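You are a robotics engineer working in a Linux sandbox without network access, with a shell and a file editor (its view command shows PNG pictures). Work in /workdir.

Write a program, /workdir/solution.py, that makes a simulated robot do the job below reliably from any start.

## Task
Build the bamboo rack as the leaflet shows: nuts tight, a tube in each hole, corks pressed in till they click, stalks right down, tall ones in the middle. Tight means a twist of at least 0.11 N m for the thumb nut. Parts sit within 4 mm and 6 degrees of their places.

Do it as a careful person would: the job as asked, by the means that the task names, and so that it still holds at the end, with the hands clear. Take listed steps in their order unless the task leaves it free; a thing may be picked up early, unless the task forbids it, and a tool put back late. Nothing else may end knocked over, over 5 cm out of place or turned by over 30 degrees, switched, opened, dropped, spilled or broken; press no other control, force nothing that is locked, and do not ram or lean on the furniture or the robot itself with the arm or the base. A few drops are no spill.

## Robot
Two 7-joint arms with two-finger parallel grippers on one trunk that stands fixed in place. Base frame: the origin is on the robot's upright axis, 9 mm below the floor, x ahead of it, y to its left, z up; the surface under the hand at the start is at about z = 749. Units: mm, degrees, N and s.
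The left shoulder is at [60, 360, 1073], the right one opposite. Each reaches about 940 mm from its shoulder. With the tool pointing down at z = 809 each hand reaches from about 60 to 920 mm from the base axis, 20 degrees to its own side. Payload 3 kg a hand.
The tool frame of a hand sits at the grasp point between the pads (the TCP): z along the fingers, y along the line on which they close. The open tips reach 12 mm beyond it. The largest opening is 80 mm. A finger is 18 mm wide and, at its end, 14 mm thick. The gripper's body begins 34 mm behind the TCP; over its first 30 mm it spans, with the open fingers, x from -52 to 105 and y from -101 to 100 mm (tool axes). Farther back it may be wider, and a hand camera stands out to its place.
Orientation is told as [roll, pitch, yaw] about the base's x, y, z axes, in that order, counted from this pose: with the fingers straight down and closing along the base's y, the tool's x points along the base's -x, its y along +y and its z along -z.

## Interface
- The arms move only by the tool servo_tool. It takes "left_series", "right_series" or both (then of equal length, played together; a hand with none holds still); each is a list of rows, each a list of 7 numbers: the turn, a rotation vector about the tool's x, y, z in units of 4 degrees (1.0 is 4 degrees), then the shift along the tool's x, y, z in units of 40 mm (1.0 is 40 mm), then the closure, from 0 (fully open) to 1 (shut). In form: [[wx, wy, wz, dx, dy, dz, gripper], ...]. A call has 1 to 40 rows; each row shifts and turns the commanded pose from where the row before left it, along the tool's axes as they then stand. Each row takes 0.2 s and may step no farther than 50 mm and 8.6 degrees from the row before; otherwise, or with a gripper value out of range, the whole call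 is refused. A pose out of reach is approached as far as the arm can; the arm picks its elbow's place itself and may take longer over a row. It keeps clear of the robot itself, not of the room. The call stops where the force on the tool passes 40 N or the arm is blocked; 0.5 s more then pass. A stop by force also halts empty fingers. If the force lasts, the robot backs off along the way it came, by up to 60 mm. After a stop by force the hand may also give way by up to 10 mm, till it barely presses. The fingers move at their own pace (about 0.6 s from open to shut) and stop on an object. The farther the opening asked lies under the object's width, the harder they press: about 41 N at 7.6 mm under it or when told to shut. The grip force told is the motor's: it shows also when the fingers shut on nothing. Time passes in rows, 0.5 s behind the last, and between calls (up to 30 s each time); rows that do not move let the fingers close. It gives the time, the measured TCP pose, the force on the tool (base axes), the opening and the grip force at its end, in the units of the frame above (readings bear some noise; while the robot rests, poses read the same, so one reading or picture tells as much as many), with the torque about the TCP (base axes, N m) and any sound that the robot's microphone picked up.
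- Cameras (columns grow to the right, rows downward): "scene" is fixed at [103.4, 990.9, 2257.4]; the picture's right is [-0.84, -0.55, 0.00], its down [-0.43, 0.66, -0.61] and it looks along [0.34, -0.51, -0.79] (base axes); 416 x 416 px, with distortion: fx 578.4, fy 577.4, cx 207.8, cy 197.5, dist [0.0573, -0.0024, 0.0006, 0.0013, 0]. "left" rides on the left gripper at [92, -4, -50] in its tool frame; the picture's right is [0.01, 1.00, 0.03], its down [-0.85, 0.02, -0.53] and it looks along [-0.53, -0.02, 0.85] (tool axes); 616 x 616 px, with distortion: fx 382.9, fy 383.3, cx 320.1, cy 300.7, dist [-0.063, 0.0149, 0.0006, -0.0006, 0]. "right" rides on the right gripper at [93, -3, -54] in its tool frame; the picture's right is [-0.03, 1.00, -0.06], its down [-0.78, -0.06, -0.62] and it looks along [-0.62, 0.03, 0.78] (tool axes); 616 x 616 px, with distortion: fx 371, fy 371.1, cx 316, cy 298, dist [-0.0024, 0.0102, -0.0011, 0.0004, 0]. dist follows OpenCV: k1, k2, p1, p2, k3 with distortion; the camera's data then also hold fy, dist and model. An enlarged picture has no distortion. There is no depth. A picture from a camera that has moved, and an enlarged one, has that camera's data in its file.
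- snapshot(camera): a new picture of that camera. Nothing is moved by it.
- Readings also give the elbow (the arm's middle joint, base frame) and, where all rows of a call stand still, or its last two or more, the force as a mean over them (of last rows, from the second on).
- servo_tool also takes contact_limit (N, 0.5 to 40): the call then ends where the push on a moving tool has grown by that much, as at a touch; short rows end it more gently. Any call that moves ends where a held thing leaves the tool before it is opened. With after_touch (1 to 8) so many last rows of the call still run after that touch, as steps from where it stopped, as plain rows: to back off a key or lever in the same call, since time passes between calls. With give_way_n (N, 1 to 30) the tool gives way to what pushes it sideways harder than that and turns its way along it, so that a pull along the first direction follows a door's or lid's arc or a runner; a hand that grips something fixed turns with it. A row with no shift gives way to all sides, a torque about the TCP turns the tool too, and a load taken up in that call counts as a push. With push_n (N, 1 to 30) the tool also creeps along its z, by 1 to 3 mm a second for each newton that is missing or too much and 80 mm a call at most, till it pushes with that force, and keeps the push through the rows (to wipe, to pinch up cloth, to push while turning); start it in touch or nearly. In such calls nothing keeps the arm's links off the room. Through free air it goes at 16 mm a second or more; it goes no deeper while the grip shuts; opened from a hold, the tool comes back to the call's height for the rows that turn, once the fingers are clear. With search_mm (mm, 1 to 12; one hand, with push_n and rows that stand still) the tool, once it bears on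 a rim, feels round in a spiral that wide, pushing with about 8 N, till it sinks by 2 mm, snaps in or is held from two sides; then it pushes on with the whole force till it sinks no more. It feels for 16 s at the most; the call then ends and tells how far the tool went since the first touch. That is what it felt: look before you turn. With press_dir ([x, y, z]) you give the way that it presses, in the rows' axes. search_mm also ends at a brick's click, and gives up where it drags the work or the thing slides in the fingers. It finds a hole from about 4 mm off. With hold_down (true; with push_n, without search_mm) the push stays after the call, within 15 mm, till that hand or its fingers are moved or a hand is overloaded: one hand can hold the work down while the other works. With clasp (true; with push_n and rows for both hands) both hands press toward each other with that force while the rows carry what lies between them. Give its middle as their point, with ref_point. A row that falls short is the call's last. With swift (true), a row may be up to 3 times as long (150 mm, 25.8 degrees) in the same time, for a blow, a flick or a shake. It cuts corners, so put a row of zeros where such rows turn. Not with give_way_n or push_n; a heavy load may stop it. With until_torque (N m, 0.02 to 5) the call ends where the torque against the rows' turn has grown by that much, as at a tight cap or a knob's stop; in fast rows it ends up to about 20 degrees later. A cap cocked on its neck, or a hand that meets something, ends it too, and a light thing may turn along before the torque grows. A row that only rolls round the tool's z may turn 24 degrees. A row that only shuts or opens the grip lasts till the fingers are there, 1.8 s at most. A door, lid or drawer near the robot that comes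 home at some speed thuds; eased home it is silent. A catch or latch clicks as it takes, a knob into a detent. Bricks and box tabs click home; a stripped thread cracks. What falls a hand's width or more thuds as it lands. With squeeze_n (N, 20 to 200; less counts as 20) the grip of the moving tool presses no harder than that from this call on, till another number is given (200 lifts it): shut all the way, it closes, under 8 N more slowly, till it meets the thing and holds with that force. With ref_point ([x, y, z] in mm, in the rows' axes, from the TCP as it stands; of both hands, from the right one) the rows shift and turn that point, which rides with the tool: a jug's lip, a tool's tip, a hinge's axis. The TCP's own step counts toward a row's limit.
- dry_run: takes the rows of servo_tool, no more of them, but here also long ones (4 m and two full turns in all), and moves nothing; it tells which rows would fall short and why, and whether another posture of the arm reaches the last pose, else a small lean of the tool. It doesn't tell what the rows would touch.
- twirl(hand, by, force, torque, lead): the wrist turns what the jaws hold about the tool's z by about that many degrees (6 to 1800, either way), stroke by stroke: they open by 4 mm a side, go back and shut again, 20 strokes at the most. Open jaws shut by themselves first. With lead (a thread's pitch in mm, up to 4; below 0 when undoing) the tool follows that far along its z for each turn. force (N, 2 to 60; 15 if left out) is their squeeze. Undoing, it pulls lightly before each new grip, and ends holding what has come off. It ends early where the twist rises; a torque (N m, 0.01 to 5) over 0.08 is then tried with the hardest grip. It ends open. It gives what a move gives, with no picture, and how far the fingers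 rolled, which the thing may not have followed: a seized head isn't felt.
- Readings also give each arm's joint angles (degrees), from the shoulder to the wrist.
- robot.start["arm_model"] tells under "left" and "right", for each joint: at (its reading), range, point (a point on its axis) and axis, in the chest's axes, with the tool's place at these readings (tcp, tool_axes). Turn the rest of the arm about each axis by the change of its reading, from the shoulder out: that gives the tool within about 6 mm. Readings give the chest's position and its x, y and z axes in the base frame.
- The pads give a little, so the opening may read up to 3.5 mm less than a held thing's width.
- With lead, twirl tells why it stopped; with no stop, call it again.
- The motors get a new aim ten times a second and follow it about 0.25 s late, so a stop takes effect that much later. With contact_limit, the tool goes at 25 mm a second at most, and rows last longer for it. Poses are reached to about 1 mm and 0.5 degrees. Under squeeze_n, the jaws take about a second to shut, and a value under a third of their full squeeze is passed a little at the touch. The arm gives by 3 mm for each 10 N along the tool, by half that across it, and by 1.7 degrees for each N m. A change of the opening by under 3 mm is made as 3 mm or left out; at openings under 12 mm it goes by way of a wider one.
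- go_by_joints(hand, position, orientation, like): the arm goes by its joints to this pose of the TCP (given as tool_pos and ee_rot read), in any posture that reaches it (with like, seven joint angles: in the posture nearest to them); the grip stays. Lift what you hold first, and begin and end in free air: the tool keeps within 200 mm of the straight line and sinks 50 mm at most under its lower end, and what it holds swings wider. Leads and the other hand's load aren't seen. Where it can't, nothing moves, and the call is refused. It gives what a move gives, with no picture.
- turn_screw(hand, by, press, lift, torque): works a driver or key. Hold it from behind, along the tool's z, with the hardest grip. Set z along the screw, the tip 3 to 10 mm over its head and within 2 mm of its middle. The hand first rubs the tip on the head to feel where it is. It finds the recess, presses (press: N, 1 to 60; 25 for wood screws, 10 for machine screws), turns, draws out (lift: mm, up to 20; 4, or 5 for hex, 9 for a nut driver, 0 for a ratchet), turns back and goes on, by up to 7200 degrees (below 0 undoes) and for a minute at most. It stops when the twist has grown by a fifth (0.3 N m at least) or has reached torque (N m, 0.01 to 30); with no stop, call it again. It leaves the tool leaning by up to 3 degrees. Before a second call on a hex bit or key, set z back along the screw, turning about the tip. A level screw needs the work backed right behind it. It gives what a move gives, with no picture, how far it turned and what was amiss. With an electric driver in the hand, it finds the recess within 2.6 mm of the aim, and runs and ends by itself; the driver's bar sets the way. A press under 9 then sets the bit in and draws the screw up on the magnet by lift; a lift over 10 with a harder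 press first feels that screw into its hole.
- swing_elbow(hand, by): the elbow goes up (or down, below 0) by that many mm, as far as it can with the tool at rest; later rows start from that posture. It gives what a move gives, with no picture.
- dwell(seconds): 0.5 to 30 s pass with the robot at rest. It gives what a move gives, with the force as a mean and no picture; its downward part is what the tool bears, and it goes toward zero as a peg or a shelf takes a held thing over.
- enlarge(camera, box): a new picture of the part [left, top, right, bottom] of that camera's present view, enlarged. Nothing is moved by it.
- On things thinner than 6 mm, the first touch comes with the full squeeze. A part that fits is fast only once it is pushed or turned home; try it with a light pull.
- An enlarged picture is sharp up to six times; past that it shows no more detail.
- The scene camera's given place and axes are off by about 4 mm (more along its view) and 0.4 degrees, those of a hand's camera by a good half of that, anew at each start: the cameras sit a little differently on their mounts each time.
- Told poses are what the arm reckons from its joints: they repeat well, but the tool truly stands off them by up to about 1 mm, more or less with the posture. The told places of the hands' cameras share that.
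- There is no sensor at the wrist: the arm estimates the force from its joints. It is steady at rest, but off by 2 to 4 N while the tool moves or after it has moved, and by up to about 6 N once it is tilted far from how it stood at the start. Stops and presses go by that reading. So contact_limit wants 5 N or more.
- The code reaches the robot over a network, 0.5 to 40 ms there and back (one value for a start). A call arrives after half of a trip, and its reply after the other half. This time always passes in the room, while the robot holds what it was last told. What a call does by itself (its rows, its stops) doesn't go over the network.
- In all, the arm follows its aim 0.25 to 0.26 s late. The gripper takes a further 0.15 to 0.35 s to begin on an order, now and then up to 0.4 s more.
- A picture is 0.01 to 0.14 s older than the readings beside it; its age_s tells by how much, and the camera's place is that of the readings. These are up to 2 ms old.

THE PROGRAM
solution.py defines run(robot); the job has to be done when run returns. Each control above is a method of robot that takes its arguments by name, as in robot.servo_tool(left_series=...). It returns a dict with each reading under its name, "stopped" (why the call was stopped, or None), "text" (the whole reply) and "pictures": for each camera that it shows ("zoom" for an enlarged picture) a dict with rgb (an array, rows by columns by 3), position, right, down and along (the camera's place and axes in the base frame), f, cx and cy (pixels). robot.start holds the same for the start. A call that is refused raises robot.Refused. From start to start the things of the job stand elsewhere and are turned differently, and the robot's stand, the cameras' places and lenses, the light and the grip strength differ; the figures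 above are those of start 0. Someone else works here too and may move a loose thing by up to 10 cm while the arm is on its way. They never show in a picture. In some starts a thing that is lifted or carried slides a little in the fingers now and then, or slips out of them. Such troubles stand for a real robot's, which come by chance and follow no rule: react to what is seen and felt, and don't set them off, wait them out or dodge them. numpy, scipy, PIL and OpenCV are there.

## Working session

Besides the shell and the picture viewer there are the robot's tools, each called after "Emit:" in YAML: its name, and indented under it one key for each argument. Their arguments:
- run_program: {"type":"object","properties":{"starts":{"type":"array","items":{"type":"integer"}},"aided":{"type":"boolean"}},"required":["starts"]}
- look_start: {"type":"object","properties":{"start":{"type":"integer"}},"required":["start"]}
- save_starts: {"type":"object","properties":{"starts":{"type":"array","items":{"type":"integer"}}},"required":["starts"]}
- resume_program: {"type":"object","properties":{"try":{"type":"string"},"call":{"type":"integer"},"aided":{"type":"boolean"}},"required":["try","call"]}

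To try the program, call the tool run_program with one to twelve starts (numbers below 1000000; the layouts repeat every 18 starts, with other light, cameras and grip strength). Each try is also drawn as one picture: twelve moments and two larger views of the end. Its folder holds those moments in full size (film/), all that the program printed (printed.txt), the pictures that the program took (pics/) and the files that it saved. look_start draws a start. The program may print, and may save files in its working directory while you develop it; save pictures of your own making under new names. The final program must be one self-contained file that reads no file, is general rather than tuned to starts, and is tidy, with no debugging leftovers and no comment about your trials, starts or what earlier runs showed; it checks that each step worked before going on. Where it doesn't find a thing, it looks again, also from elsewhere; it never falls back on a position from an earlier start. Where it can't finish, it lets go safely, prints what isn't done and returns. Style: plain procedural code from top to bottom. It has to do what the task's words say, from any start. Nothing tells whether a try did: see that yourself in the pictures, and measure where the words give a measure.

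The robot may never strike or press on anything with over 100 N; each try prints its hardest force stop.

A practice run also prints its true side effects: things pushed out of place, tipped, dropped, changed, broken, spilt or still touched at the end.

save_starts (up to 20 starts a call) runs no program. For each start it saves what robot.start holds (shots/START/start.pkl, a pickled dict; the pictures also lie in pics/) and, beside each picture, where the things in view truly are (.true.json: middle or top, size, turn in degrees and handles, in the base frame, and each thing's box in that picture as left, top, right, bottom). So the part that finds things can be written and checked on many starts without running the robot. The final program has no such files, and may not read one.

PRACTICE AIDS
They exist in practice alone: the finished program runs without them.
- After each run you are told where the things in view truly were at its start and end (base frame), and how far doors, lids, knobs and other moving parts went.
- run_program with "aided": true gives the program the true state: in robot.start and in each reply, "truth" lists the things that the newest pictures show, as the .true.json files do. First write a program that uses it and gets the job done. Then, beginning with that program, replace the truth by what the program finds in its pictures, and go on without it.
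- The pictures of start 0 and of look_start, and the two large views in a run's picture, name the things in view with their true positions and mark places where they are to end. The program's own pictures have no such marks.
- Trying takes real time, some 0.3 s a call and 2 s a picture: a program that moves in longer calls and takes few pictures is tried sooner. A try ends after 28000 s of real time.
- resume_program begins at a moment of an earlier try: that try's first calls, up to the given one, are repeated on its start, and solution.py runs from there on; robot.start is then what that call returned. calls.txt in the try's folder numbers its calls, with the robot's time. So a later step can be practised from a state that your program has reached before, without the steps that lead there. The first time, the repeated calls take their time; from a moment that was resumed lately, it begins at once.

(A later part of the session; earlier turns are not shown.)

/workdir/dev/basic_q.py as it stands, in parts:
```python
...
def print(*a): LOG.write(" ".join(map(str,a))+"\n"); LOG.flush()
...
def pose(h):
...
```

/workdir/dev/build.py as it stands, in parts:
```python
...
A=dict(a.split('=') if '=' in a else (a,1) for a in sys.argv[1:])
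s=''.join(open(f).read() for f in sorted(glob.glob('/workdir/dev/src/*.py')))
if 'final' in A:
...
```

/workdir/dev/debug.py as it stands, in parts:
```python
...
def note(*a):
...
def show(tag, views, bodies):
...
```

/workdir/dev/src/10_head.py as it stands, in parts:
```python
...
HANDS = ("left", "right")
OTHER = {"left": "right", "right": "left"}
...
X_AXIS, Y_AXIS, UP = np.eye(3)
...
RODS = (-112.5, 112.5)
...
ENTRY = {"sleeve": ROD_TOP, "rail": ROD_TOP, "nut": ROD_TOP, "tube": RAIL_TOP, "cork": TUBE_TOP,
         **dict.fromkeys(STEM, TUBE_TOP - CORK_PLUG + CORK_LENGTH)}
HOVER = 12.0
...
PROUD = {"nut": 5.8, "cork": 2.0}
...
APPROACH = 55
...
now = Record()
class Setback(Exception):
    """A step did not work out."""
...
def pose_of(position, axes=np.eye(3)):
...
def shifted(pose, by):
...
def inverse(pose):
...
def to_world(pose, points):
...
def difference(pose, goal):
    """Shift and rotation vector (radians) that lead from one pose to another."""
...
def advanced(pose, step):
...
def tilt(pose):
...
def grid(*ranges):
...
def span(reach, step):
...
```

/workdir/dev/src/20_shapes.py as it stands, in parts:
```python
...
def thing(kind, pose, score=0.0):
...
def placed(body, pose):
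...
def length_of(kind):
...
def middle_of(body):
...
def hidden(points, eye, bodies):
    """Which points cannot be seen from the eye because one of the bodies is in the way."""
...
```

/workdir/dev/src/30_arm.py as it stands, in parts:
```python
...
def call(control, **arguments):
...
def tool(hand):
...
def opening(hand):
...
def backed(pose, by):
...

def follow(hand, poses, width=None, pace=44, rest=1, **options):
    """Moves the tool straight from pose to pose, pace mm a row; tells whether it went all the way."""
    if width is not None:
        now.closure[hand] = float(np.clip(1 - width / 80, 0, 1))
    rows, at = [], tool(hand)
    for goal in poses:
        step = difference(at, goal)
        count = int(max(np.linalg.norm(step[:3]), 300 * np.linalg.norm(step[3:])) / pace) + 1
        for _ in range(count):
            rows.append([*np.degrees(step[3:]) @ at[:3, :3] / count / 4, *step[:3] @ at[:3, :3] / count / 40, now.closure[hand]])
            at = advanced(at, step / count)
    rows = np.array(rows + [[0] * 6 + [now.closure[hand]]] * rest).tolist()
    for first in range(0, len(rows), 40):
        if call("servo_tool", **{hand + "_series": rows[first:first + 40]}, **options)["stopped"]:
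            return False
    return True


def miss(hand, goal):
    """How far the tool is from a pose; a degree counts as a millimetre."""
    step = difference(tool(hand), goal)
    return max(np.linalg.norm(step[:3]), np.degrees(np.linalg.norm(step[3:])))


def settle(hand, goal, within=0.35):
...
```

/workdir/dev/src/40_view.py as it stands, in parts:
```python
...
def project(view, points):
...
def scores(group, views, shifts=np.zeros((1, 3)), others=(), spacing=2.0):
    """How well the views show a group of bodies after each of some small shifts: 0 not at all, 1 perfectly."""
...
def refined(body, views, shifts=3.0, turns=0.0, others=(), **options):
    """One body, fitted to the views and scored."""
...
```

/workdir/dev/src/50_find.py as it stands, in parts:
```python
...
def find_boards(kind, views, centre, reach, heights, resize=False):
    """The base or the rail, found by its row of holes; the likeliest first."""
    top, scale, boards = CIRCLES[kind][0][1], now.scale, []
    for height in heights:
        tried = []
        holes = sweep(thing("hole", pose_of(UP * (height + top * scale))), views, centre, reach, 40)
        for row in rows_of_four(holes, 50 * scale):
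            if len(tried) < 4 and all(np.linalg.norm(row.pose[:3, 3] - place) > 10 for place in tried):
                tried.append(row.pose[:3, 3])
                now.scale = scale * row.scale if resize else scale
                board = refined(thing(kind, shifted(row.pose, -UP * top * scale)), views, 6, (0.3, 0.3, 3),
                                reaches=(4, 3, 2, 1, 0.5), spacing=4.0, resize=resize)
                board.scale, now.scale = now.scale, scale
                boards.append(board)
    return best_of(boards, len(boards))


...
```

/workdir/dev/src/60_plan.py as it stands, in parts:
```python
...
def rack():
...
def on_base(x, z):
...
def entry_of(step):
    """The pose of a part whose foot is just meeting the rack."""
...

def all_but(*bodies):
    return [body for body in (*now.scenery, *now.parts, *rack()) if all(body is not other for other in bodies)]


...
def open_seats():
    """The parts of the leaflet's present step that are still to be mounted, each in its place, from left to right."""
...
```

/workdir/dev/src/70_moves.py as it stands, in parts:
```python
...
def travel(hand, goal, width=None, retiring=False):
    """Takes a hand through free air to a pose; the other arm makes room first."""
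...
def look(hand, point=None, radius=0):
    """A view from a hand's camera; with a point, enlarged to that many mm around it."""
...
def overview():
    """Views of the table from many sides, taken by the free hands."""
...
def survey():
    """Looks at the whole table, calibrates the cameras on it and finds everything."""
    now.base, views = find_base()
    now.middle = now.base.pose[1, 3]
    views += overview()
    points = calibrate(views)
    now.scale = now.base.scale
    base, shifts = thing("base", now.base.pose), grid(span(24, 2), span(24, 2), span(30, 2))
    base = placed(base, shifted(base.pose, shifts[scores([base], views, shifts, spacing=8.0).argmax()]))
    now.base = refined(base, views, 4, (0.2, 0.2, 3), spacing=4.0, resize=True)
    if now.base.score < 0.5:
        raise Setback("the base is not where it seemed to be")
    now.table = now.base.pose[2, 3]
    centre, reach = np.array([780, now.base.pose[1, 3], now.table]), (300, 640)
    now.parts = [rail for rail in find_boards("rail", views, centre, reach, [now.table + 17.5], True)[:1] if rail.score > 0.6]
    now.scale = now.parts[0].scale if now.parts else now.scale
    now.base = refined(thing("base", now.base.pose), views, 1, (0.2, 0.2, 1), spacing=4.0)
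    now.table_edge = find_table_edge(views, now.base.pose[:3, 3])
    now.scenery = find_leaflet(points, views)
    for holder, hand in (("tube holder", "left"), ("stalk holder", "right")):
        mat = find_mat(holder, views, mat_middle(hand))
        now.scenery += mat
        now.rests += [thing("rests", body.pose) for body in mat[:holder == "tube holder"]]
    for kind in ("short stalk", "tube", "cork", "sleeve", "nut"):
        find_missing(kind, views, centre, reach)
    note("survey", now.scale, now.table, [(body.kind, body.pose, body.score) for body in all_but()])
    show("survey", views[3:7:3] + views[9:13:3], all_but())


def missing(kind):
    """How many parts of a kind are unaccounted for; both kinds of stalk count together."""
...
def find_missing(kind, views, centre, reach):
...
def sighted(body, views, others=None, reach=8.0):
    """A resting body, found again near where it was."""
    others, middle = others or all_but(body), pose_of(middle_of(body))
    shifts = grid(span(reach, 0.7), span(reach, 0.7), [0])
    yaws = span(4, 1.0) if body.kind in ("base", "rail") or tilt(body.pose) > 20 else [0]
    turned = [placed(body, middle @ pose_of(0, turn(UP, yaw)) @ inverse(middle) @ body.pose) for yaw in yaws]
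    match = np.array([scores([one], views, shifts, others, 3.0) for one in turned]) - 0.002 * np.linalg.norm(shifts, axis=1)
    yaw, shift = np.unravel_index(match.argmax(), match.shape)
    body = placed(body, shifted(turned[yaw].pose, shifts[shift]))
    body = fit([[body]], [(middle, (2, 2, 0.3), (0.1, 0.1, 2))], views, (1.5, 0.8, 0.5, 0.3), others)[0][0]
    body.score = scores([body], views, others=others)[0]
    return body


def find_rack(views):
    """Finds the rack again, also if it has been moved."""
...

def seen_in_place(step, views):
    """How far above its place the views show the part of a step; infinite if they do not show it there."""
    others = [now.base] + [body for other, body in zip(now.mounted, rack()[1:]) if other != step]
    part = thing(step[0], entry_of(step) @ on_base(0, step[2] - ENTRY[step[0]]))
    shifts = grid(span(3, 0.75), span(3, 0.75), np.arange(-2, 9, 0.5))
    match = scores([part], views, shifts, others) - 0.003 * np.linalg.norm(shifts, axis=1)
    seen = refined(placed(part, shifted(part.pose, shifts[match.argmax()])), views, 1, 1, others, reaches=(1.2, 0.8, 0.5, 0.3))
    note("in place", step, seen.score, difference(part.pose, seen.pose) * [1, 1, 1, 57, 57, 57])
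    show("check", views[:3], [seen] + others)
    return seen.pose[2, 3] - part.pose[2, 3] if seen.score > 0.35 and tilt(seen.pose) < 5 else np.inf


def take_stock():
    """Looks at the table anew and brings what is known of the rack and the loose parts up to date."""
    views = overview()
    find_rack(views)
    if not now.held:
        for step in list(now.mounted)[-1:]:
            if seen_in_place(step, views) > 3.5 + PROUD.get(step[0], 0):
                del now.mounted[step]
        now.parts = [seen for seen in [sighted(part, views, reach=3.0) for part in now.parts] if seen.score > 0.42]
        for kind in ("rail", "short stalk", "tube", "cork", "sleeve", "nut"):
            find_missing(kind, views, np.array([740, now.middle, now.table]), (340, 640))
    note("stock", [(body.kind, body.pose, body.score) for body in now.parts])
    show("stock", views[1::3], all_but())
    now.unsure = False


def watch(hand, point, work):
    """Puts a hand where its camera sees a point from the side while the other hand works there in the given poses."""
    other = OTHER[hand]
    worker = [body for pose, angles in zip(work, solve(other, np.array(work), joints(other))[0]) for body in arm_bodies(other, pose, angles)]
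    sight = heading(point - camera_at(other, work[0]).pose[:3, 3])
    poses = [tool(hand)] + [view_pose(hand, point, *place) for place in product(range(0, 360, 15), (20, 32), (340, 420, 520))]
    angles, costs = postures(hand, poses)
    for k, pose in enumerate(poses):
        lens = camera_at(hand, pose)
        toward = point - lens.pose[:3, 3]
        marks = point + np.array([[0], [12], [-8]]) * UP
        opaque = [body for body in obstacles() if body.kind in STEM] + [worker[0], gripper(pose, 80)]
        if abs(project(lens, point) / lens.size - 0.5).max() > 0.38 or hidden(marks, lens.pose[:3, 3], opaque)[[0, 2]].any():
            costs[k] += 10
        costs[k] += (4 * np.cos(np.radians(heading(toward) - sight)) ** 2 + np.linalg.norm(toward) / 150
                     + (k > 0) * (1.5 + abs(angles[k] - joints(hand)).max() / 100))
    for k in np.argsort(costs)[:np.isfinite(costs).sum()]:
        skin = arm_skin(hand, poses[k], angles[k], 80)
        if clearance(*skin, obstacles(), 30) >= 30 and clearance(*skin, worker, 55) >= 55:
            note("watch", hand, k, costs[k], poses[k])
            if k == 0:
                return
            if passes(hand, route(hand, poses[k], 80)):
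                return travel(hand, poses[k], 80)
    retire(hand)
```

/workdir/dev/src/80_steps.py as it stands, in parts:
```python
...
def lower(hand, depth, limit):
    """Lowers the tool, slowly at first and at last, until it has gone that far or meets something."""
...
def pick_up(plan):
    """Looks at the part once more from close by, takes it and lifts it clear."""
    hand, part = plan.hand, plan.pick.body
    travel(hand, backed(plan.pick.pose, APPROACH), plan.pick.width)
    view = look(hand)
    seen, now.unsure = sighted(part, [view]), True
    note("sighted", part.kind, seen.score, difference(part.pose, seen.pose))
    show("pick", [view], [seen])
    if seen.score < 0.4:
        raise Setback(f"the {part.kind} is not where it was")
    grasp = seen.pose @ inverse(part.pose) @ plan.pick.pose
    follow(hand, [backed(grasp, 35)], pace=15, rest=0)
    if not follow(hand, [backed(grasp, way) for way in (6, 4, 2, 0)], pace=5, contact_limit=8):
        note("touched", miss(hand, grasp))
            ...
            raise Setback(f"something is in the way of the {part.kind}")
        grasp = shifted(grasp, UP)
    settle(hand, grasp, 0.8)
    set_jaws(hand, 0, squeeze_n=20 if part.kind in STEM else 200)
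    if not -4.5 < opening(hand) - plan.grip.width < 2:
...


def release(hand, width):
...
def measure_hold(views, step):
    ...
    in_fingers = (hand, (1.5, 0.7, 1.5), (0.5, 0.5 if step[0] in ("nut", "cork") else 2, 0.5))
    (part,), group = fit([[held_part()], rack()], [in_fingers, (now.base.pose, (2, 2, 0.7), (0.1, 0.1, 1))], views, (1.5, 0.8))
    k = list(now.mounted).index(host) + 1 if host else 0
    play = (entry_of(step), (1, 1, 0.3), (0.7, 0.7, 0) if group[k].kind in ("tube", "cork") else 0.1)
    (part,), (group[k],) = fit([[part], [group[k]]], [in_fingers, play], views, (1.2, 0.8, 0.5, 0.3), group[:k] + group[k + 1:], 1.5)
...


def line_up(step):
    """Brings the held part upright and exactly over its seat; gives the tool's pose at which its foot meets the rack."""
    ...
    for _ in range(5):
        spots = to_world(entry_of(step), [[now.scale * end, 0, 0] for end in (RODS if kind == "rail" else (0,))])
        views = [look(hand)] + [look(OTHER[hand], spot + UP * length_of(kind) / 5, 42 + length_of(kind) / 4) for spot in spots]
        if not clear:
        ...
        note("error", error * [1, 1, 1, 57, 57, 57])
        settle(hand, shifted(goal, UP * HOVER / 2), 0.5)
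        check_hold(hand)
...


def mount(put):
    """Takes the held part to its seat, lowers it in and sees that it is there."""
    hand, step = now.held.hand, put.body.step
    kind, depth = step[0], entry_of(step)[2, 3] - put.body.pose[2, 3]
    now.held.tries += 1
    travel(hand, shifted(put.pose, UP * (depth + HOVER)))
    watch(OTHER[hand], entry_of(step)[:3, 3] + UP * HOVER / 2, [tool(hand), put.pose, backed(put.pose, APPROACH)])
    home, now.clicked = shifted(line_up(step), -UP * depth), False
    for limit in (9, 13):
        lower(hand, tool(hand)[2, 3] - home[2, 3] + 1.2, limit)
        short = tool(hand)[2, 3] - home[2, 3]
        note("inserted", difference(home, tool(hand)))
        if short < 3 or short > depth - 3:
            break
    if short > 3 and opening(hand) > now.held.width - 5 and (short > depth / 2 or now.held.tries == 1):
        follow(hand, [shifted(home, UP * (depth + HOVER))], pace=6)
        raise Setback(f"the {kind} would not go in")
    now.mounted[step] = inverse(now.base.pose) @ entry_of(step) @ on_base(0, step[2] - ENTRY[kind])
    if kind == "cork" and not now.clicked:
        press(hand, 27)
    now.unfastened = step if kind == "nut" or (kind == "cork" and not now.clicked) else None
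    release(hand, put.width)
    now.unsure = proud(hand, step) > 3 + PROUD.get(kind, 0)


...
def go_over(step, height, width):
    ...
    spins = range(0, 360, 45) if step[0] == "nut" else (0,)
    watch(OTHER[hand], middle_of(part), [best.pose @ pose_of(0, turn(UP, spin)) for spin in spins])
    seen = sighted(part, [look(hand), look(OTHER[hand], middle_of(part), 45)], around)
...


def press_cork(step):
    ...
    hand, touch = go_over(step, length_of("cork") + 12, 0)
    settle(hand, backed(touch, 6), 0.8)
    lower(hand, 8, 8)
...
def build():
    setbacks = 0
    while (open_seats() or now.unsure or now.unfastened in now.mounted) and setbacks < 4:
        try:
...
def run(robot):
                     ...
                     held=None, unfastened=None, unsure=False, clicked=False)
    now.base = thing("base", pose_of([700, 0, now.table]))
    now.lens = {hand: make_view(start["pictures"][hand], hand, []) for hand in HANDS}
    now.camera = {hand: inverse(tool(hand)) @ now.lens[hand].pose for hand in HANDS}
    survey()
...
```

View /workdir/runs/018_start19/film.png

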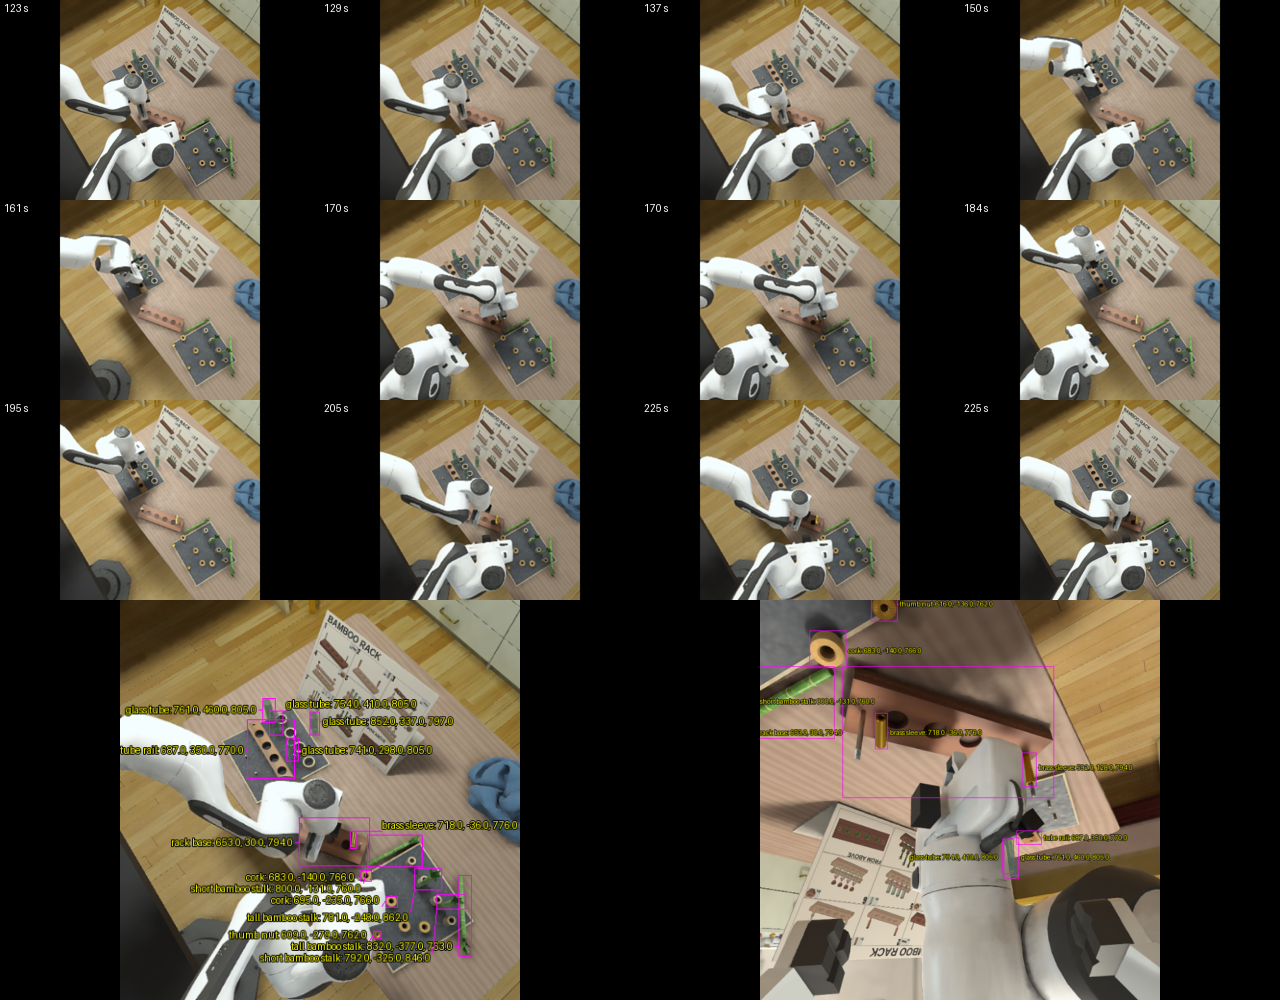

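```bash
cd /workdir; sed -n 55,125p runs/018_start19/calls.txt | cut -c1-200; echo; sed -n 55,70p runs/016_start19/calls.txt | cut -c1-200
```

```text
55 119.6 s snapshot
56 119.7 s enlarge
57 120.8 s servo_tool
58 121.7 s servo_tool
59 122.7 s servo_tool
60 125.0 s servo_tool
61 126.5 s servo_tool
62 128.0 s servo_tool
63 129.3 s servo_tool
64 129.4 s snapshot
65 129.5 s enlarge
66 130.7 s servo_tool
67 131.6 s servo_tool
68 136.5 s servo_tool
69 138.1 s servo_tool
70 139.4 s servo_tool
71 139.4 s snapshot
72 139.4 s enlarge
73 150.2 s servo_tool
74 150.3 s snapshot
75 151.2 s servo_tool
76 153.8 s servo_tool
77 155.1 s servo_tool
78 156.6 s servo_tool
79 160.7 s servo_tool
80 166.0 s servo_tool
81 169.9 s servo_tool
82 169.9 s snapshot
83 170.0 s enlarge
84 171.2 s servo_tool
85 171.2 s snapshot
86 171.3 s enlarge
87 173.2 s servo_tool
88 174.3 s servo_tool
89 175.6 s servo_tool
90 175.6 s snapshot
91 175.7 s enlarge
92 177.1 s servo_tool
93 184.4 s servo_tool
94 184.4 s snapshot
95 185.5 s servo_tool
96 188.0 s servo_tool
97 189.6 s servo_tool
98 191.1 s servo_tool
99 194.9 s servo_tool
100 199.0 s servo_tool
101 202.6 s servo_tool
102 202.6 s snapshot
103 202.7 s enlarge
104 202.7 s enlarge
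105 204.2 s servo_tool
106 205.2 s servo_tool
107 206.1 s servo_tool
108 206.1 s snapshot
109 206.2 s enlarge
110 206.3 s enlarge
111 207.5 s servo_tool
112 208.4 s servo_tool
113 209.3 s servo_tool
114 212.4 s servo_tool
115 225.0 s servo_tool

55 119.6 s snapshot
56 119.7 s enlarge
57 120.8 s servo_tool
58 121.7 s servo_tool
59 122.7 s servo_tool
60 125.0 s servo_tool
61 126.5 s servo_tool
62 128.0 s servo_tool
63 129.3 s servo_tool
64 129.4 s snapshot
65 129.5 s enlarge
66 130.7 s servo_tool
67 131.6 s servo_tool
68 136.5 s servo_tool
69 138.1 s servo_tool
70 139.4 s servo_tool
```

```bash
cd /workdir; cat > solution.py <<'EOF'
import numpy as np
from scipy.spatial.transform import Rotation
def run(robot):
    out=open('log.txt','w')
    r=robot.start
    def ax(r): return Rotation.from_euler("xyz", r['left_ee_rot'], degrees=True).as_matrix() @ np.diag([-1.0, 1.0, -1.0])
    P=np.array(r['left_tool_pos'],float); R=ax(r)
    def go(d,n=1,rest=1,w=(0,0,0),**k):
        nonlocal P,R
        rows=[[*(np.array(w)/4/n),*(np.array(d)/40/n),0]]*n+[[0]*7]*rest
        r=robot.servo_tool(left_series=np.array(rows,float).tolist(),**k)
        for _ in range(n):
            P=P+R@np.array(d)/n; R=R@Rotation.from_rotvec(np.radians(w)/n).as_matrix()
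        print(d,w,n,rest,k,np.round(np.array(r['left_tool_pos'])-P,2),np.round(np.degrees(Rotation.from_matrix(ax(r)@R.T).as_rotvec()),2),file=out)
    for s in (0.05,0.2,0.5,1,3):
        for i in range(5): go((0,0,s))
    for i in range(3): go((0,0,0))
    for i in range(4): go((0,0,10),5)
    for i in range(4): go((0,0,-10),5,contact_limit=9)
    for i in range(4): go((0,0,10),5,rest=0)
    for i in range(4): go((0,0,-10),5,rest=6)
    for i in range(4): go((0,-60,0),2)
    for i in range(4): go((0,60,0),4,w=(0,5,15))
    for i in range(4): go((0,0,10),5,give_way_n=2)
    for i in range(3): go((0,0,1),1)
    out.close()
EOF
```

```text
(no output)
```

Emit:
run_program:
  starts: [1]
  aided: true

```text
start 1: the program ran to its end; ended at 77 s after 59 calls; force stops 0; side effects: none; picture: runs/019_start1/film.png
truly, at the start (base frame, mm): rack base middle [726.0, 21.0, 794.0], turned -17.0 degrees; brass sleeve middle [731.0, 337.0, 781.0], turned -82.0 degrees; brass sleeve middle [606.0, 292.0, 781.0], turned -79.0 degrees; tube rail middle [687.0, 350.0, 770.0], turned -96.0 degrees; glass tube middle [761.0, 460.0, 805.0], turned 20.0 degrees; glass tube middle [753.0, 410.0, 805.0], turned 3.0 degrees; glass tube middle [852.0, 338.0, 797.0], turned -73.0 degrees; glass tube middle [741.0, 298.0, 805.0], turned 40.0 degrees; short bamboo stalk middle [801.0, -130.0, 760.0], turned 81.0 degrees; tall bamboo stalk middle [781.0, -248.0, 862.0], turned 90.0 degrees; tall bamboo stalk middle [832.0, -376.0, 763.0], turned -41.0 degrees; short bamboo stalk middle [792.0, -325.0, 846.0], turned 165.0 degrees; thumb nut middle [616.0, -136.0, 762.0], turned 158.0 degrees; thumb nut middle [609.0, -279.0, 762.0], turned -38.0 degrees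; cork middle [683.0, -139.0, 766.0], turned 47.0 degrees; cork middle [695.0, -235.0, 766.0], turned 130.0 degrees
truly, at the end (base frame, mm): rack base middle [726.0, 21.0, 794.0], turned -17.0 degrees; brass sleeve middle [731.0, 337.0, 781.0], turned -82.0 degrees; brass sleeve middle [606.0, 292.0, 781.0], turned -79.0 degrees; tube rail middle [687.0, 350.0, 770.0], turned -96.0 degrees; glass tube middle [761.0, 460.0, 805.0], turned 20.0 degrees; glass tube middle [753.0, 410.0, 805.0], turned 3.0 degrees; glass tube middle [852.0, 338.0, 797.0], turned -73.0 degrees; glass tube middle [741.0, 298.0, 805.0], turned 40.0 degrees; short bamboo stalk middle [801.0, -130.0, 760.0], turned 81.0 degrees; tall bamboo stalk middle [781.0, -248.0, 862.0], turned 90.0 degrees; tall bamboo stalk middle [832.0, -376.0, 763.0], turned -41.0 degrees; short bamboo stalk middle [792.0, -325.0, 846.0], turned 165.0 degrees; thumb nut middle [616.0, -136.0, 762.0], turned 158.0 degrees; thumb nut middle [609.0, -279.0, 762.0], turned -38.0 degrees; cork middle [683.0, -139.0, 766.0], turned 47.0 degrees; cork middle [695.0, -235.0, 766.0], turned 130.0 degrees
```

```bash
cd /workdir; cat runs/019*/log.txt
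```

```text
(0, 0, 0.05) (0, 0, 0) 1 1 {} [ 0.1  -0.2   0.05] [ 0.   0.  -0.1]
(0, 0, 0.05) (0, 0, 0) 1 1 {} [ 0.1 -0.2  0.1] [ 0.   0.  -0.1]
(0, 0, 0.05) (0, 0, 0) 1 1 {} [ 0.1  -0.2   0.15] [ 0.   0.  -0.1]
(0, 0, 0.05) (0, 0, 0) 1 1 {} [0.  0.  0.1] [ 0.   0.  -0.1]
(0, 0, 0.05) (0, 0, 0) 1 1 {} [0.   0.   0.25] [0. 0. 0.]
(0, 0, 0.2) (0, 0, 0) 1 1 {} [-0.1   0.2  -0.45] [0. 0. 0.]
(0, 0, 0.2) (0, 0, 0) 1 1 {} [-0.1   0.2  -0.25] [0. 0. 0.]
(0, 0, 0.2) (0, 0, 0) 1 1 {} [-0.1   0.1  -0.05] [0. 0. 0.]
(0, 0, 0.2) (0, 0, 0) 1 1 {} [-0.1   0.2   0.15] [0. 0. 0.]
(0, 0, 0.2) (0, 0, 0) 1 1 {} [-0.1   0.1   0.35] [0. 0. 0.]
(0, 0, 0.5) (0, 0, 0) 1 1 {} [-0.2   0.2  -0.25] [0. 0. 0.]
(0, 0, 0.5) (0, 0, 0) 1 1 {} [-0.2   0.2   0.25] [0. 0. 0.]
(0, 0, 0.5) (0, 0, 0) 1 1 {} [-0.2   0.   -0.35] [0. 0. 0.]
(0, 0, 0.5) (0, 0, 0) 1 1 {} [-0.2   0.    0.15] [0. 0. 0.]
(0, 0, 0.5) (0, 0, 0) 1 1 {} [ 0.    0.2  -0.15] [0. 0. 0.]
(0, 0, 1) (0, 0, 0) 1 1 {} [-0.2   0.   -0.35] [0. 0. 0.]
(0, 0, 1) (0, 0, 0) 1 1 {} [-0.2   0.3  -0.55] [0. 0. 0.]
(0, 0, 1) (0, 0, 0) 1 1 {} [ 0.    0.2  -0.35] [0. 0. 0.]
(0, 0, 1) (0, 0, 0) 1 1 {} [-0.2   0.2  -0.45] [0. 0. 0.]
(0, 0, 1) (0, 0, 0) 1 1 {} [ 0.    0.3  -0.45] [0. 0. 0.]
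(0, 0, 3) (0, 0, 0) 1 1 {} [-0.2   0.3  -0.45] [0. 0. 0.]
(0, 0, 3) (0, 0, 0) 1 1 {} [ 0.3   0.4  -0.45] [0. 0. 0.]
(0, 0, 3) (0, 0, 0) 1 1 {} [ 0.1   0.2  -0.65] [0. 0. 0.]
(0, 0, 3) (0, 0, 0) 1 1 {} [ 0.2   0.4  -0.45] [0. 0. 0.]
(0, 0, 3) (0, 0, 0) 1 1 {} [-0.1   0.3  -0.75] [0. 0. 0.]
(0, 0, 0) (0, 0, 0) 1 1 {} [ 0.    0.3  -0.55] [0. 0. 0.]
(0, 0, 0) (0, 0, 0) 1 1 {} [ 0.    0.3  -0.65] [0. 0. 0.]
(0, 0, 0) (0, 0, 0) 1 1 {} [ 0.    0.3  -0.65] [0. 0. 0.]
(0, 0, 10) (0, 0, 0) 5 1 {} [ 0.    0.1  -0.45] [0. 0. 0.]
(0, 0, 10) (0, 0, 0) 5 1 {} [ 0.    0.1  -0.35] [0. 0. 0.]
(0, 0, 10) (0, 0, 0) 5 1 {} [ 0.    0.2  -0.55] [0. 0. 0.]
(0, 0, 10) (0, 0, 0) 5 1 {} [ 0.3   0.3  -0.25] [0. 0. 0.]
(0, 0, -10) (0, 0, 0) 5 1 {'contact_limit': 9} [0.3  0.4  0.05] [0. 0. 0.]
(0, 0, -10) (0, 0, 0) 5 1 {'contact_limit': 9} [ 0.2   0.4  -0.15] [ 0.  -0.1  0. ]
(0, 0, -10) (0, 0, 0) 5 1 {'contact_limit': 9} [-0.1   0.2  -0.75] [0. 0. 0.]
(0, 0, -10) (0, 0, 0) 5 1 {'contact_limit': 9} [ 0.   -0.4   0.15] [0. 0. 0.]
(0, 0, 10) (0, 0, 0) 5 0 {} [ 0.2  -0.2  -0.05] [0. 0. 0.]
(0, 0, 10) (0, 0, 0) 5 0 {} [ 0.3  -0.5  -0.65] [0. 0. 0.]
(0, 0, 10) (0, 0, 0) 5 0 {} [-0.1  -0.1  -0.05] [0. 0. 0.]
(0, 0, 10) (0, 0, 0) 5 0 {} [ 0.1  -0.2  -0.05] [0. 0. 0.]
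(0, 0, -10) (0, 0, 0) 5 6 {} [ 0.2  -0.3  -0.55] [0. 0. 0.]
(0, 0, -10) (0, 0, 0) 5 6 {} [-0.1   0.   -0.35] [0. 0. 0.]
(0, 0, -10) (0, 0, 0) 5 6 {} [-0.3   0.1  -0.45] [0. 0. 0.]
(0, 0, -10) (0, 0, 0) 5 6 {} [ 0.1  -0.6  -0.25] [0. 0. 0.]
(0, -60, 0) (0, 0, 0) 2 1 {} [ 0.1  -0.5  -0.45] [ 0.   0.  -0.1]
(0, -60, 0) (0, 0, 0) 2 1 {} [-0.31 -0.2   0.25] [ 0.   0.  -0.1]
(0, -60, 0) (0, 0, 0) 2 1 {} [-0.41 -0.8  -0.15] [ 0.   0.  -0.1]
(0, -60, 0) (0, 0, 0) 2 1 {} [-0.72 -0.3  -0.45] [ 0.1  0.  -0.1]
(0, 60, 0) (0, 5, 15) 4 1 {} [-0.58 -0.06 -0.3 ] [-0.15 -0.    0.15]
(0, 60, 0) (0, 5, 15) 4 1 {} [-0.3   0.09 -0.37] [-0.12  0.02  0.11]
(0, 60, 0) (0, 5, 15) 4 1 {} [-0.01  0.05 -0.8 ] [ 0.05  0.14 -0.16]
(0, 60, 0) (0, 5, 15) 4 1 {} [-0.58 -0.26 -0.31] [-0.18 -0.1   0.01]
(0, 0, 10) (0, 0, 0) 5 1 {'give_way_n': 2} [-0.25 -0.7   0.04] [0.61 0.54 0.07]
(0, 0, 10) (0, 0, 0) 5 1 {'give_way_n': 2} [ 0.58 -1.35 -0.51] [1.31 1.14 0.53]
(0, 0, 10) (0, 0, 0) 5 1 {'give_way_n': 2} [ 0.6  -0.69 -0.46] [1.36 1.27 0.56]
(0, 0, 10) (0, 0, 0) 5 1 {'give_way_n': 2} [ 0.03 -1.04  0.29] [1.62 1.41 0.56]
(0, 0, 1) (0, 0, 0) 1 1 {} [ 0.31 -1.3   0.04] [1.62 1.41 0.56]
(0, 0, 1) (0, 0, 0) 1 1 {} [-0.21 -0.57 -0.02] [1.58 1.5  0.59]
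(0, 0, 1) (0, 0, 0) 1 1 {} [ 0.18 -0.83  0.13] [1.62 1.41 0.56]
```

```bash
cd /workdir; ls runs/016*/ | grep jpg | tr '\n' ' '; python3 dev/dm.py 016 500 10 14 
```

```text
d001_survey.jpg d002_pick.jpg d003_pick.jpg d004_align.jpg d005_align.jpg d006_align.jpg d007_check.jpg d008_pick.jpg d009_align.jpg d010_align.jpg d011_check.jpg d012_pick.jpg d013_align.jpg d014_align.jpg d015_align.jpg d016_align.jpg d017_check.jpg d018_check.jpg d019_stock.jpg d020_check.jpg d021_stock.jpg 
```

View /workdir/view/m.png

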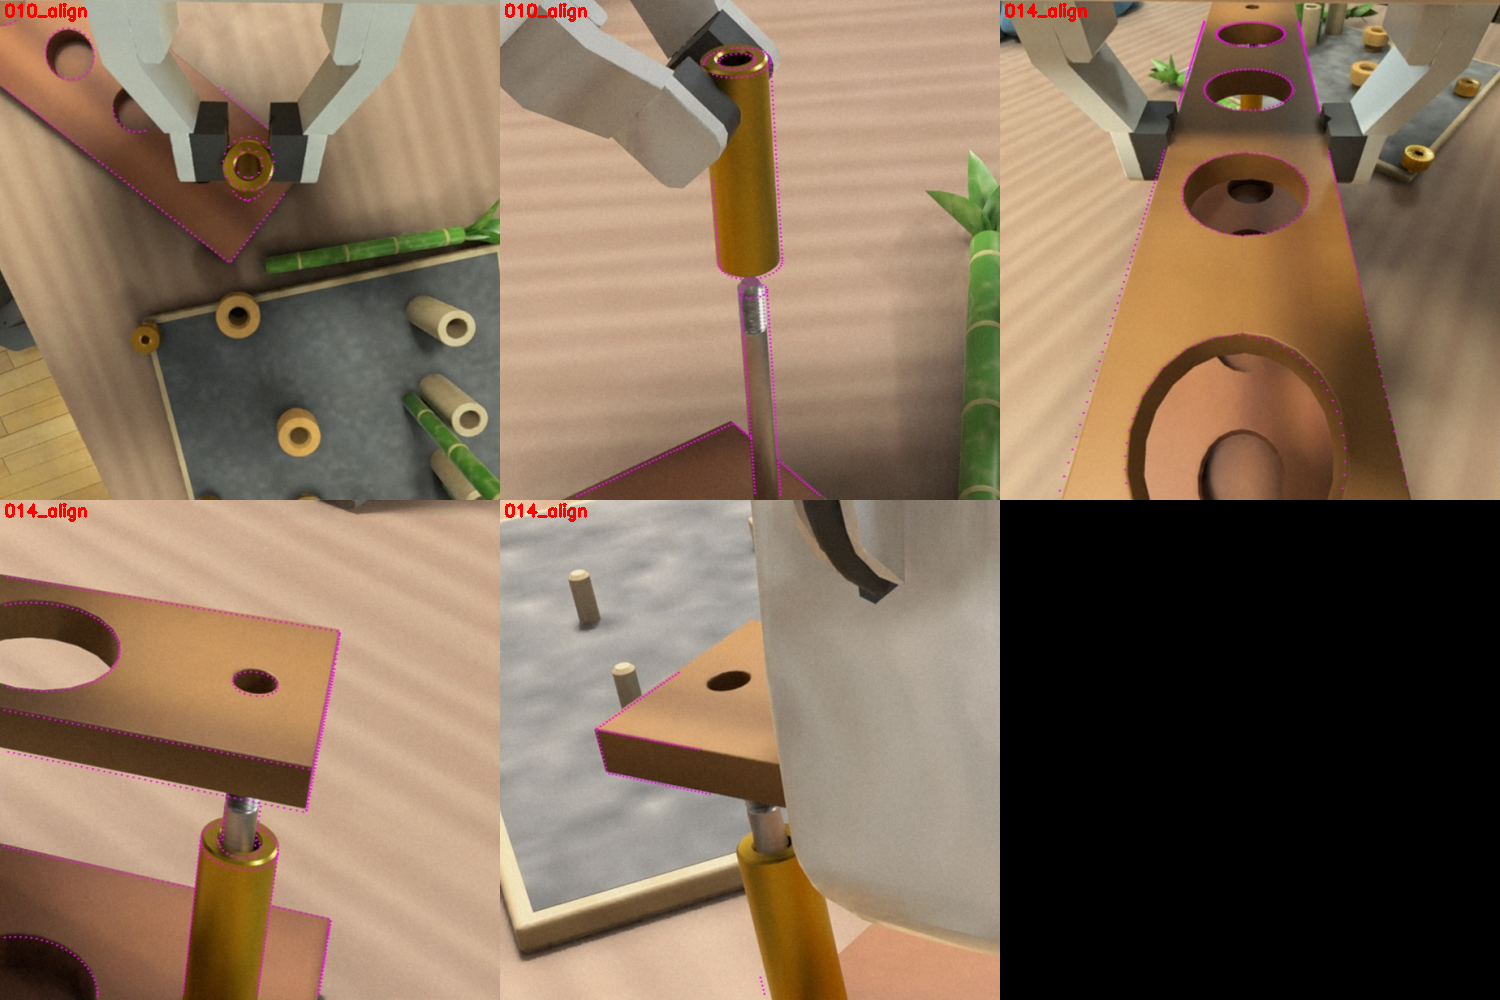

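```bash
cd /workdir
cat > dev/ed.py <<'EOF'
import glob
def sub(old,new,count=1):
    hits=[f for f in sorted(glob.glob('/workdir/dev/src/*.py')) if old in open(f).read()]
    n=sum(open(f).read().count(old) for f in hits)
    assert n==count,(n,old)
    for f in hits:
        s=open(f).read(); open(f,'w').write(s.replace(old,new))
def fn(name,new):
    import re
    for f in sorted(glob.glob('/workdir/dev/src/*.py')):
        s=open(f).read(); m=re.search(r'^def %s\(.*?(?=^\n\n|\Z)'%name,s,re.S|re.M)
        if m:
            end=m.end()+(2 if not new.strip() else 0)
            open(f,'w').write(s[:m.start()]+(new.strip('\n')+'\n' if new.strip() else '')+s[end:]); return
    raise KeyError(name)
EOF
cd dev; python3 - <<'EOF'
from ed import *
fn('follow','''
def follow(hand, poses, width=None, pace=44, rest=1, **options):
    """Moves the tool straight from pose to pose, pace mm a row; tells whether it went all the way.

    Rows count from the pose that the arm aims at, and the tool always sticks a little off that.
    """
    if width is not None:
        now.closure[hand] = float(np.clip(1 - width / 80, 0, 1))
    rows, aim = [], now.aim[hand]
    aim = advanced(aim, 0.3 * difference(aim, tool(hand))) if miss(hand, aim) < 1.5 else tool(hand)
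    for goal in poses:
        step = difference(aim, goal)
        count = int(max(np.linalg.norm(step[:3]), 300 * np.linalg.norm(step[3:])) / pace) + 1
        for _ in range(count):
            shift, twist = step.reshape(2, 3) @ aim[:3, :3] / count
            rows.append([*np.degrees(twist) / 4, *shift / 40, now.closure[hand]])
            aim = advanced(aim, step / count)
    rows, now.aim[hand] = np.array(rows + [[0] * 6 + [now.closure[hand]]] * rest).tolist(), aim
    for first in range(0, len(rows), 40):
        if call("servo_tool", **{hand + "_series": rows[first:first + 40]}, **options)["stopped"]:
            now.aim[hand] = tool(hand)
            return False
    return True
''')
fn('settle','')
sub('''        grasp = shifted(grasp, UP)
    settle(hand, grasp, 0.8)
''','''        follow(hand, [shifted(grasp, UP)], pace=5)
''')
sub('''settle(hand, shifted(goal, UP * HOVER / 2), 0.5)''','''follow(hand, [shifted(goal, UP * HOVER / 2)], pace=10)''')
sub('''settle(hand, backed(touch, 6), 0.8)''','''follow(hand, [backed(touch, 6)], pace=10)''')
sub('''    now.base = thing("base", pose_of([700, 0, now.table]))
''','''    now.base = thing("base", pose_of([700, 0, now.table]))
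    now.aim = {hand: tool(hand) for hand in HANDS}
''')
sub('(now.base.pose, (2, 2, 0.7), (0.1, 0.1, 1))','(now.base.pose, (2, 2, 0.7), (0, 0, 0.5))')
sub('(0.7, 0.7, 0) if group[k].kind in ("tube", "cork") else 0.1)','(0.7, 0.7, 0) if group[k].kind in ("tube", "cork") else 0)')
sub('(middle, (2, 2, 0.3), (0.1, 0.1, 2))','(middle, (2, 2, 0.3), (0, 0, 2))')
sub('refined(base, views, 4, (0.2, 0.2, 3), spacing=4.0, resize=True)','refined(base, views, 4, (0, 0, 3), spacing=4.0, resize=True)')
sub('views, 1, (0.2, 0.2, 1), spacing=4.0)','views, 1, (0, 0, 1), spacing=4.0)')
sub('views, 6, (0.3, 0.3, 3),','views, 6, (0.3, 0.3, 3) if kind == "rail" else (0, 0, 3),')
fn('seen_in_place','''
def seen_at(step, views):
    """The part of a step as the views show it in its place or above that, with how far it rises above it."""
    others = [now.base] + [body for other, body in zip(now.mounted, rack()[1:]) if other != step]
    depth = ENTRY[step[0]] - step[2]
    part = thing(step[0], entry_of(step) @ on_base(0, -depth))
    shifts = grid(span(3, 0.75), span(3, 0.75), np.r_[np.arange(-2, 9, 0.5), np.arange(9, depth + 2)])
    match = scores([part], views, shifts, others) - np.minimum(0.003 * np.linalg.norm(shifts, axis=1), 0.05)
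    seen = placed(part, shifted(part.pose, shifts[match.argmax()]))
    seen = refined(seen, views, 1, 1, others, reaches=(1.2, 0.8, 0.5, 0.3))
    seen.rise = seen.pose[2, 3] - part.pose[2, 3] if seen.score > 0.35 else np.inf
    note("in place", step, seen.score, difference(part.pose, seen.pose) * [1, 1, 1, 57, 57, 57])
    show("check", views[:3], [seen] + others)
    return seen


def judge(step, views):
    """Counts the part of a step as mounted, or as loose if it is stuck above its place; tells whether it shows at all."""
    seen = seen_at(step, views)
    if seen.rise < 3 + PROUD.get(step[0], 0) and tilt(seen.pose) < (1 if step[0] == "rail" else 5):
        now.mounted[step] = inverse(now.base.pose) @ entry_of(step) @ on_base(0, step[2] - ENTRY[step[0]])
        now.unfastened = step if step[0] == "nut" or (step[0] == "cork" and not now.clicked) else None
    elif seen.rise < np.inf:
        now.parts.append(seen)
    return seen.rise < np.inf
''')
fn('take_stock','''
def take_stock():
    """Looks at the table anew and brings what is known of the rack and the loose parts up to date."""
    views = overview()
    find_rack(views)
    if not now.held:
        now.parts = [seen for seen in [sighted(part, views, reach=3.0) for part in now.parts] if seen.score > 0.42]
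        for seat in open_seats():
            if missing(seat.kind) > 0:
                judge(seat.step, views)
        for kind in ("rail", "short stalk", "tube", "cork", "sleeve", "nut"):
            find_missing(kind, views, np.array([740, now.middle, now.table]), (340, 640))
    note("stock", [(body.kind, body.pose, body.score) for body in now.parts])
    show("stock", views[1::3], all_but())
    now.unsure = False
''')
sub('''def watch(hand, point, work):
    """Puts a hand where its camera sees a point from the side while the other hand works there in the given poses."""
    other = OTHER[hand]
''','''def watch(hand, spots, work):
    """Puts a hand where its camera sees some spots from the side while the other hand works there in the given poses."""
    other, point = OTHER[hand], spots.mean(0)
''')
sub('''        marks = point + np.array([[0], [12], [-8]]) * UP
''','''        marks = np.vstack([spots, spots + 8 * UP])
''')
sub('''abs(project(lens, point) / lens.size - 0.5).max() > 0.38 or hidden(marks, lens.pose[:3, 3], opaque)[[0, 2]].any()''',
    '''abs(project(lens, marks) / lens.size - 0.5).max() > 0.42 or hidden(marks, lens.pose[:3, 3], opaque).any()''')
sub('''watch(OTHER[hand], middle_of(part), [best''','''watch(OTHER[hand], part.pose[None, :3, 3], [best''')
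sub('''        spots = to_world(entry_of(step), [[now.scale * end, 0, 0] for end in (RODS if kind == "rail" else (0,))])
''','')
sub('''42 + length_of(kind) / 4) for spot in spots]''','''42 + length_of(kind) / 4) for spot in mouths(step)]''')
sub('''def all_but(*bodies):''','''def mouths(step):
    """The points at which a part first meets the rack."""
    return to_world(entry_of(step), [[now.scale * x, 0, 0] for x in (RODS if step[0] == "rail" else (0,))])


def all_but(*bodies):''')
fn('mount','''
def mount(put):
    """Takes the held part to its seat, lowers it in, feeling its way where it catches, and sees that it is there."""
    hand, step = now.held.hand, put.body.step
    kind, depth = step[0], entry_of(step)[2, 3] - put.body.pose[2, 3]
    now.held.tries += 1
    travel(hand, shifted(put.pose, UP * (depth + HOVER)))
    watch(OTHER[hand], mouths(step), [tool(hand), put.pose, backed(put.pose, APPROACH)])
    home, now.clicked = shifted(line_up(step), -UP * depth), False
    lower(hand, tool(hand)[2, 3] - home[2, 3] + 1.2, 9)
    for reach in (2, 2, 3, None):
        note("inserted", difference(home, tool(hand)))
        if tool(hand)[2, 3] - home[2, 3] < 2.7 or opening(hand) < now.held.width - 5:
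            break
        if not reach:
            follow(hand, [shifted(tool(hand), UP * (home[2, 3] + depth + HOVER - tool(hand)[2, 3]))], pace=6)
            raise Setback(f"the {kind} would not go in")
        press(hand, 9, search_mm=reach)
    if kind == "cork" and not now.clicked:
        press(hand, 27)
    release(hand, put.width)
    now.unsure = not judge(step, close_ups(hand, step))
''')
fn('proud','''
def close_ups(hand, step):
    """Views of a step's place from the hand over it and from the watching one."""
    kind, middle = step[0], middle_of(thing(step[0], now.base.pose @ on_base(*step[1:])))
    return [look(hand), look(OTHER[hand], middle, 150 if kind == "rail" else 35 + length_of(kind) / 2)]


def proud(hand, step):
    return seen_at(step, close_ups(hand, step)).rise
''')
fn('press','''
def press(hand, force, **options):
    follow(hand, [], rest=12, push_n=force, press_dir=(-UP @ tool(hand)[:3, :3]).tolist(), **options)
    now.aim[hand] = tool(hand)
''')
sub('and setbacks < 4:','and setbacks < 6:')
EOF
python3 build.py; (python3 t5.py 3 4 5 6 7 8 9 10 11 12 13 15 16 17 > /workdir/view/t5.txt 2>&1 &)
```

```text
1822 lines
```

Emit:
run_program:
  starts: [19]

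```text
start 19: the program ran to its end; ended at 1268 s after 418 calls; force stops 1, the hardest at 48 N; side effects: ps stalk4 is still touched; picture: runs/020_start19/film.png
truly, at the start (base frame, mm): rack base middle [726.0, 21.0, 794.0], turned -18.0 degrees; brass sleeve middle [731.0, 336.0, 781.0], turned -82.0 degrees; brass sleeve middle [606.0, 292.0, 781.0], turned -79.0 degrees; tube rail middle [687.0, 350.0, 770.0], turned -96.0 degrees; glass tube middle [761.0, 460.0, 805.0], turned 20.0 degrees; glass tube middle [754.0, 410.0, 805.0], turned 3.0 degrees; glass tube middle [852.0, 337.0, 797.0], turned -73.0 degrees; glass tube middle [741.0, 298.0, 805.0], turned 40.0 degrees; short bamboo stalk middle [801.0, -131.0, 760.0], turned 81.0 degrees; tall bamboo stalk middle [781.0, -248.0, 862.0], turned 90.0 degrees; tall bamboo stalk middle [832.0, -377.0, 763.0], turned -41.0 degrees; short bamboo stalk middle [792.0, -325.0, 846.0], turned 165.0 degrees; thumb nut middle [616.0, -136.0, 762.0], turned 158.0 degrees; thumb nut middle [609.0, -279.0, 762.0], turned -38.0 degrees; cork middle [683.0, -140.0, 766.0], turned 47.0 degrees; cork middle [695.0, -235.0, 766.0], turned 130.0 degrees
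truly, at the end (base frame, mm): rack base middle [650.0, 23.0, 794.0], turned -61.0 degrees; brass sleeve middle [706.0, -78.0, 794.0], turned 177.0 degrees; brass sleeve middle [593.0, 123.0, 794.0], turned -90.0 degrees; tube rail middle [650.0, 22.0, 823.0], turned 119.0 degrees; glass tube middle [663.0, 0.0, 809.0], turned -17.0 degrees; glass tube middle [639.0, 45.0, 809.0], turned -47.0 degrees; glass tube middle [688.0, -44.0, 809.0], turned -105.0 degrees; glass tube middle [612.0, 88.0, 809.0], turned 18.0 degrees; short bamboo stalk middle [800.0, -131.0, 760.0], turned 81.0 degrees; tall bamboo stalk middle [802.0, -164.0, 770.0], turned 143.0 degrees; tall bamboo stalk middle [834.0, -379.0, 762.0], turned -40.0 degrees; short bamboo stalk middle [712.0, -320.0, 1024.0], turned -90.0 degrees; thumb nut middle [706.0, -78.0, 834.0], turned -23.0 degrees; thumb nut middle [593.0, 123.0, 834.0], turned 168.0 degrees; cork middle [688.0, -44.0, 860.0], turned 102.0 degrees; cork middle [639.0, 45.0, 860.0], turned -176.0 degrees
Trying again: the cork would not go in
Trying again: the cork would not go in
Trying again: the rack is not where it was
Trying again: the rack is not where it was
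Trying again: the rack is not where it was
Trying again: the rack is not where it was
```

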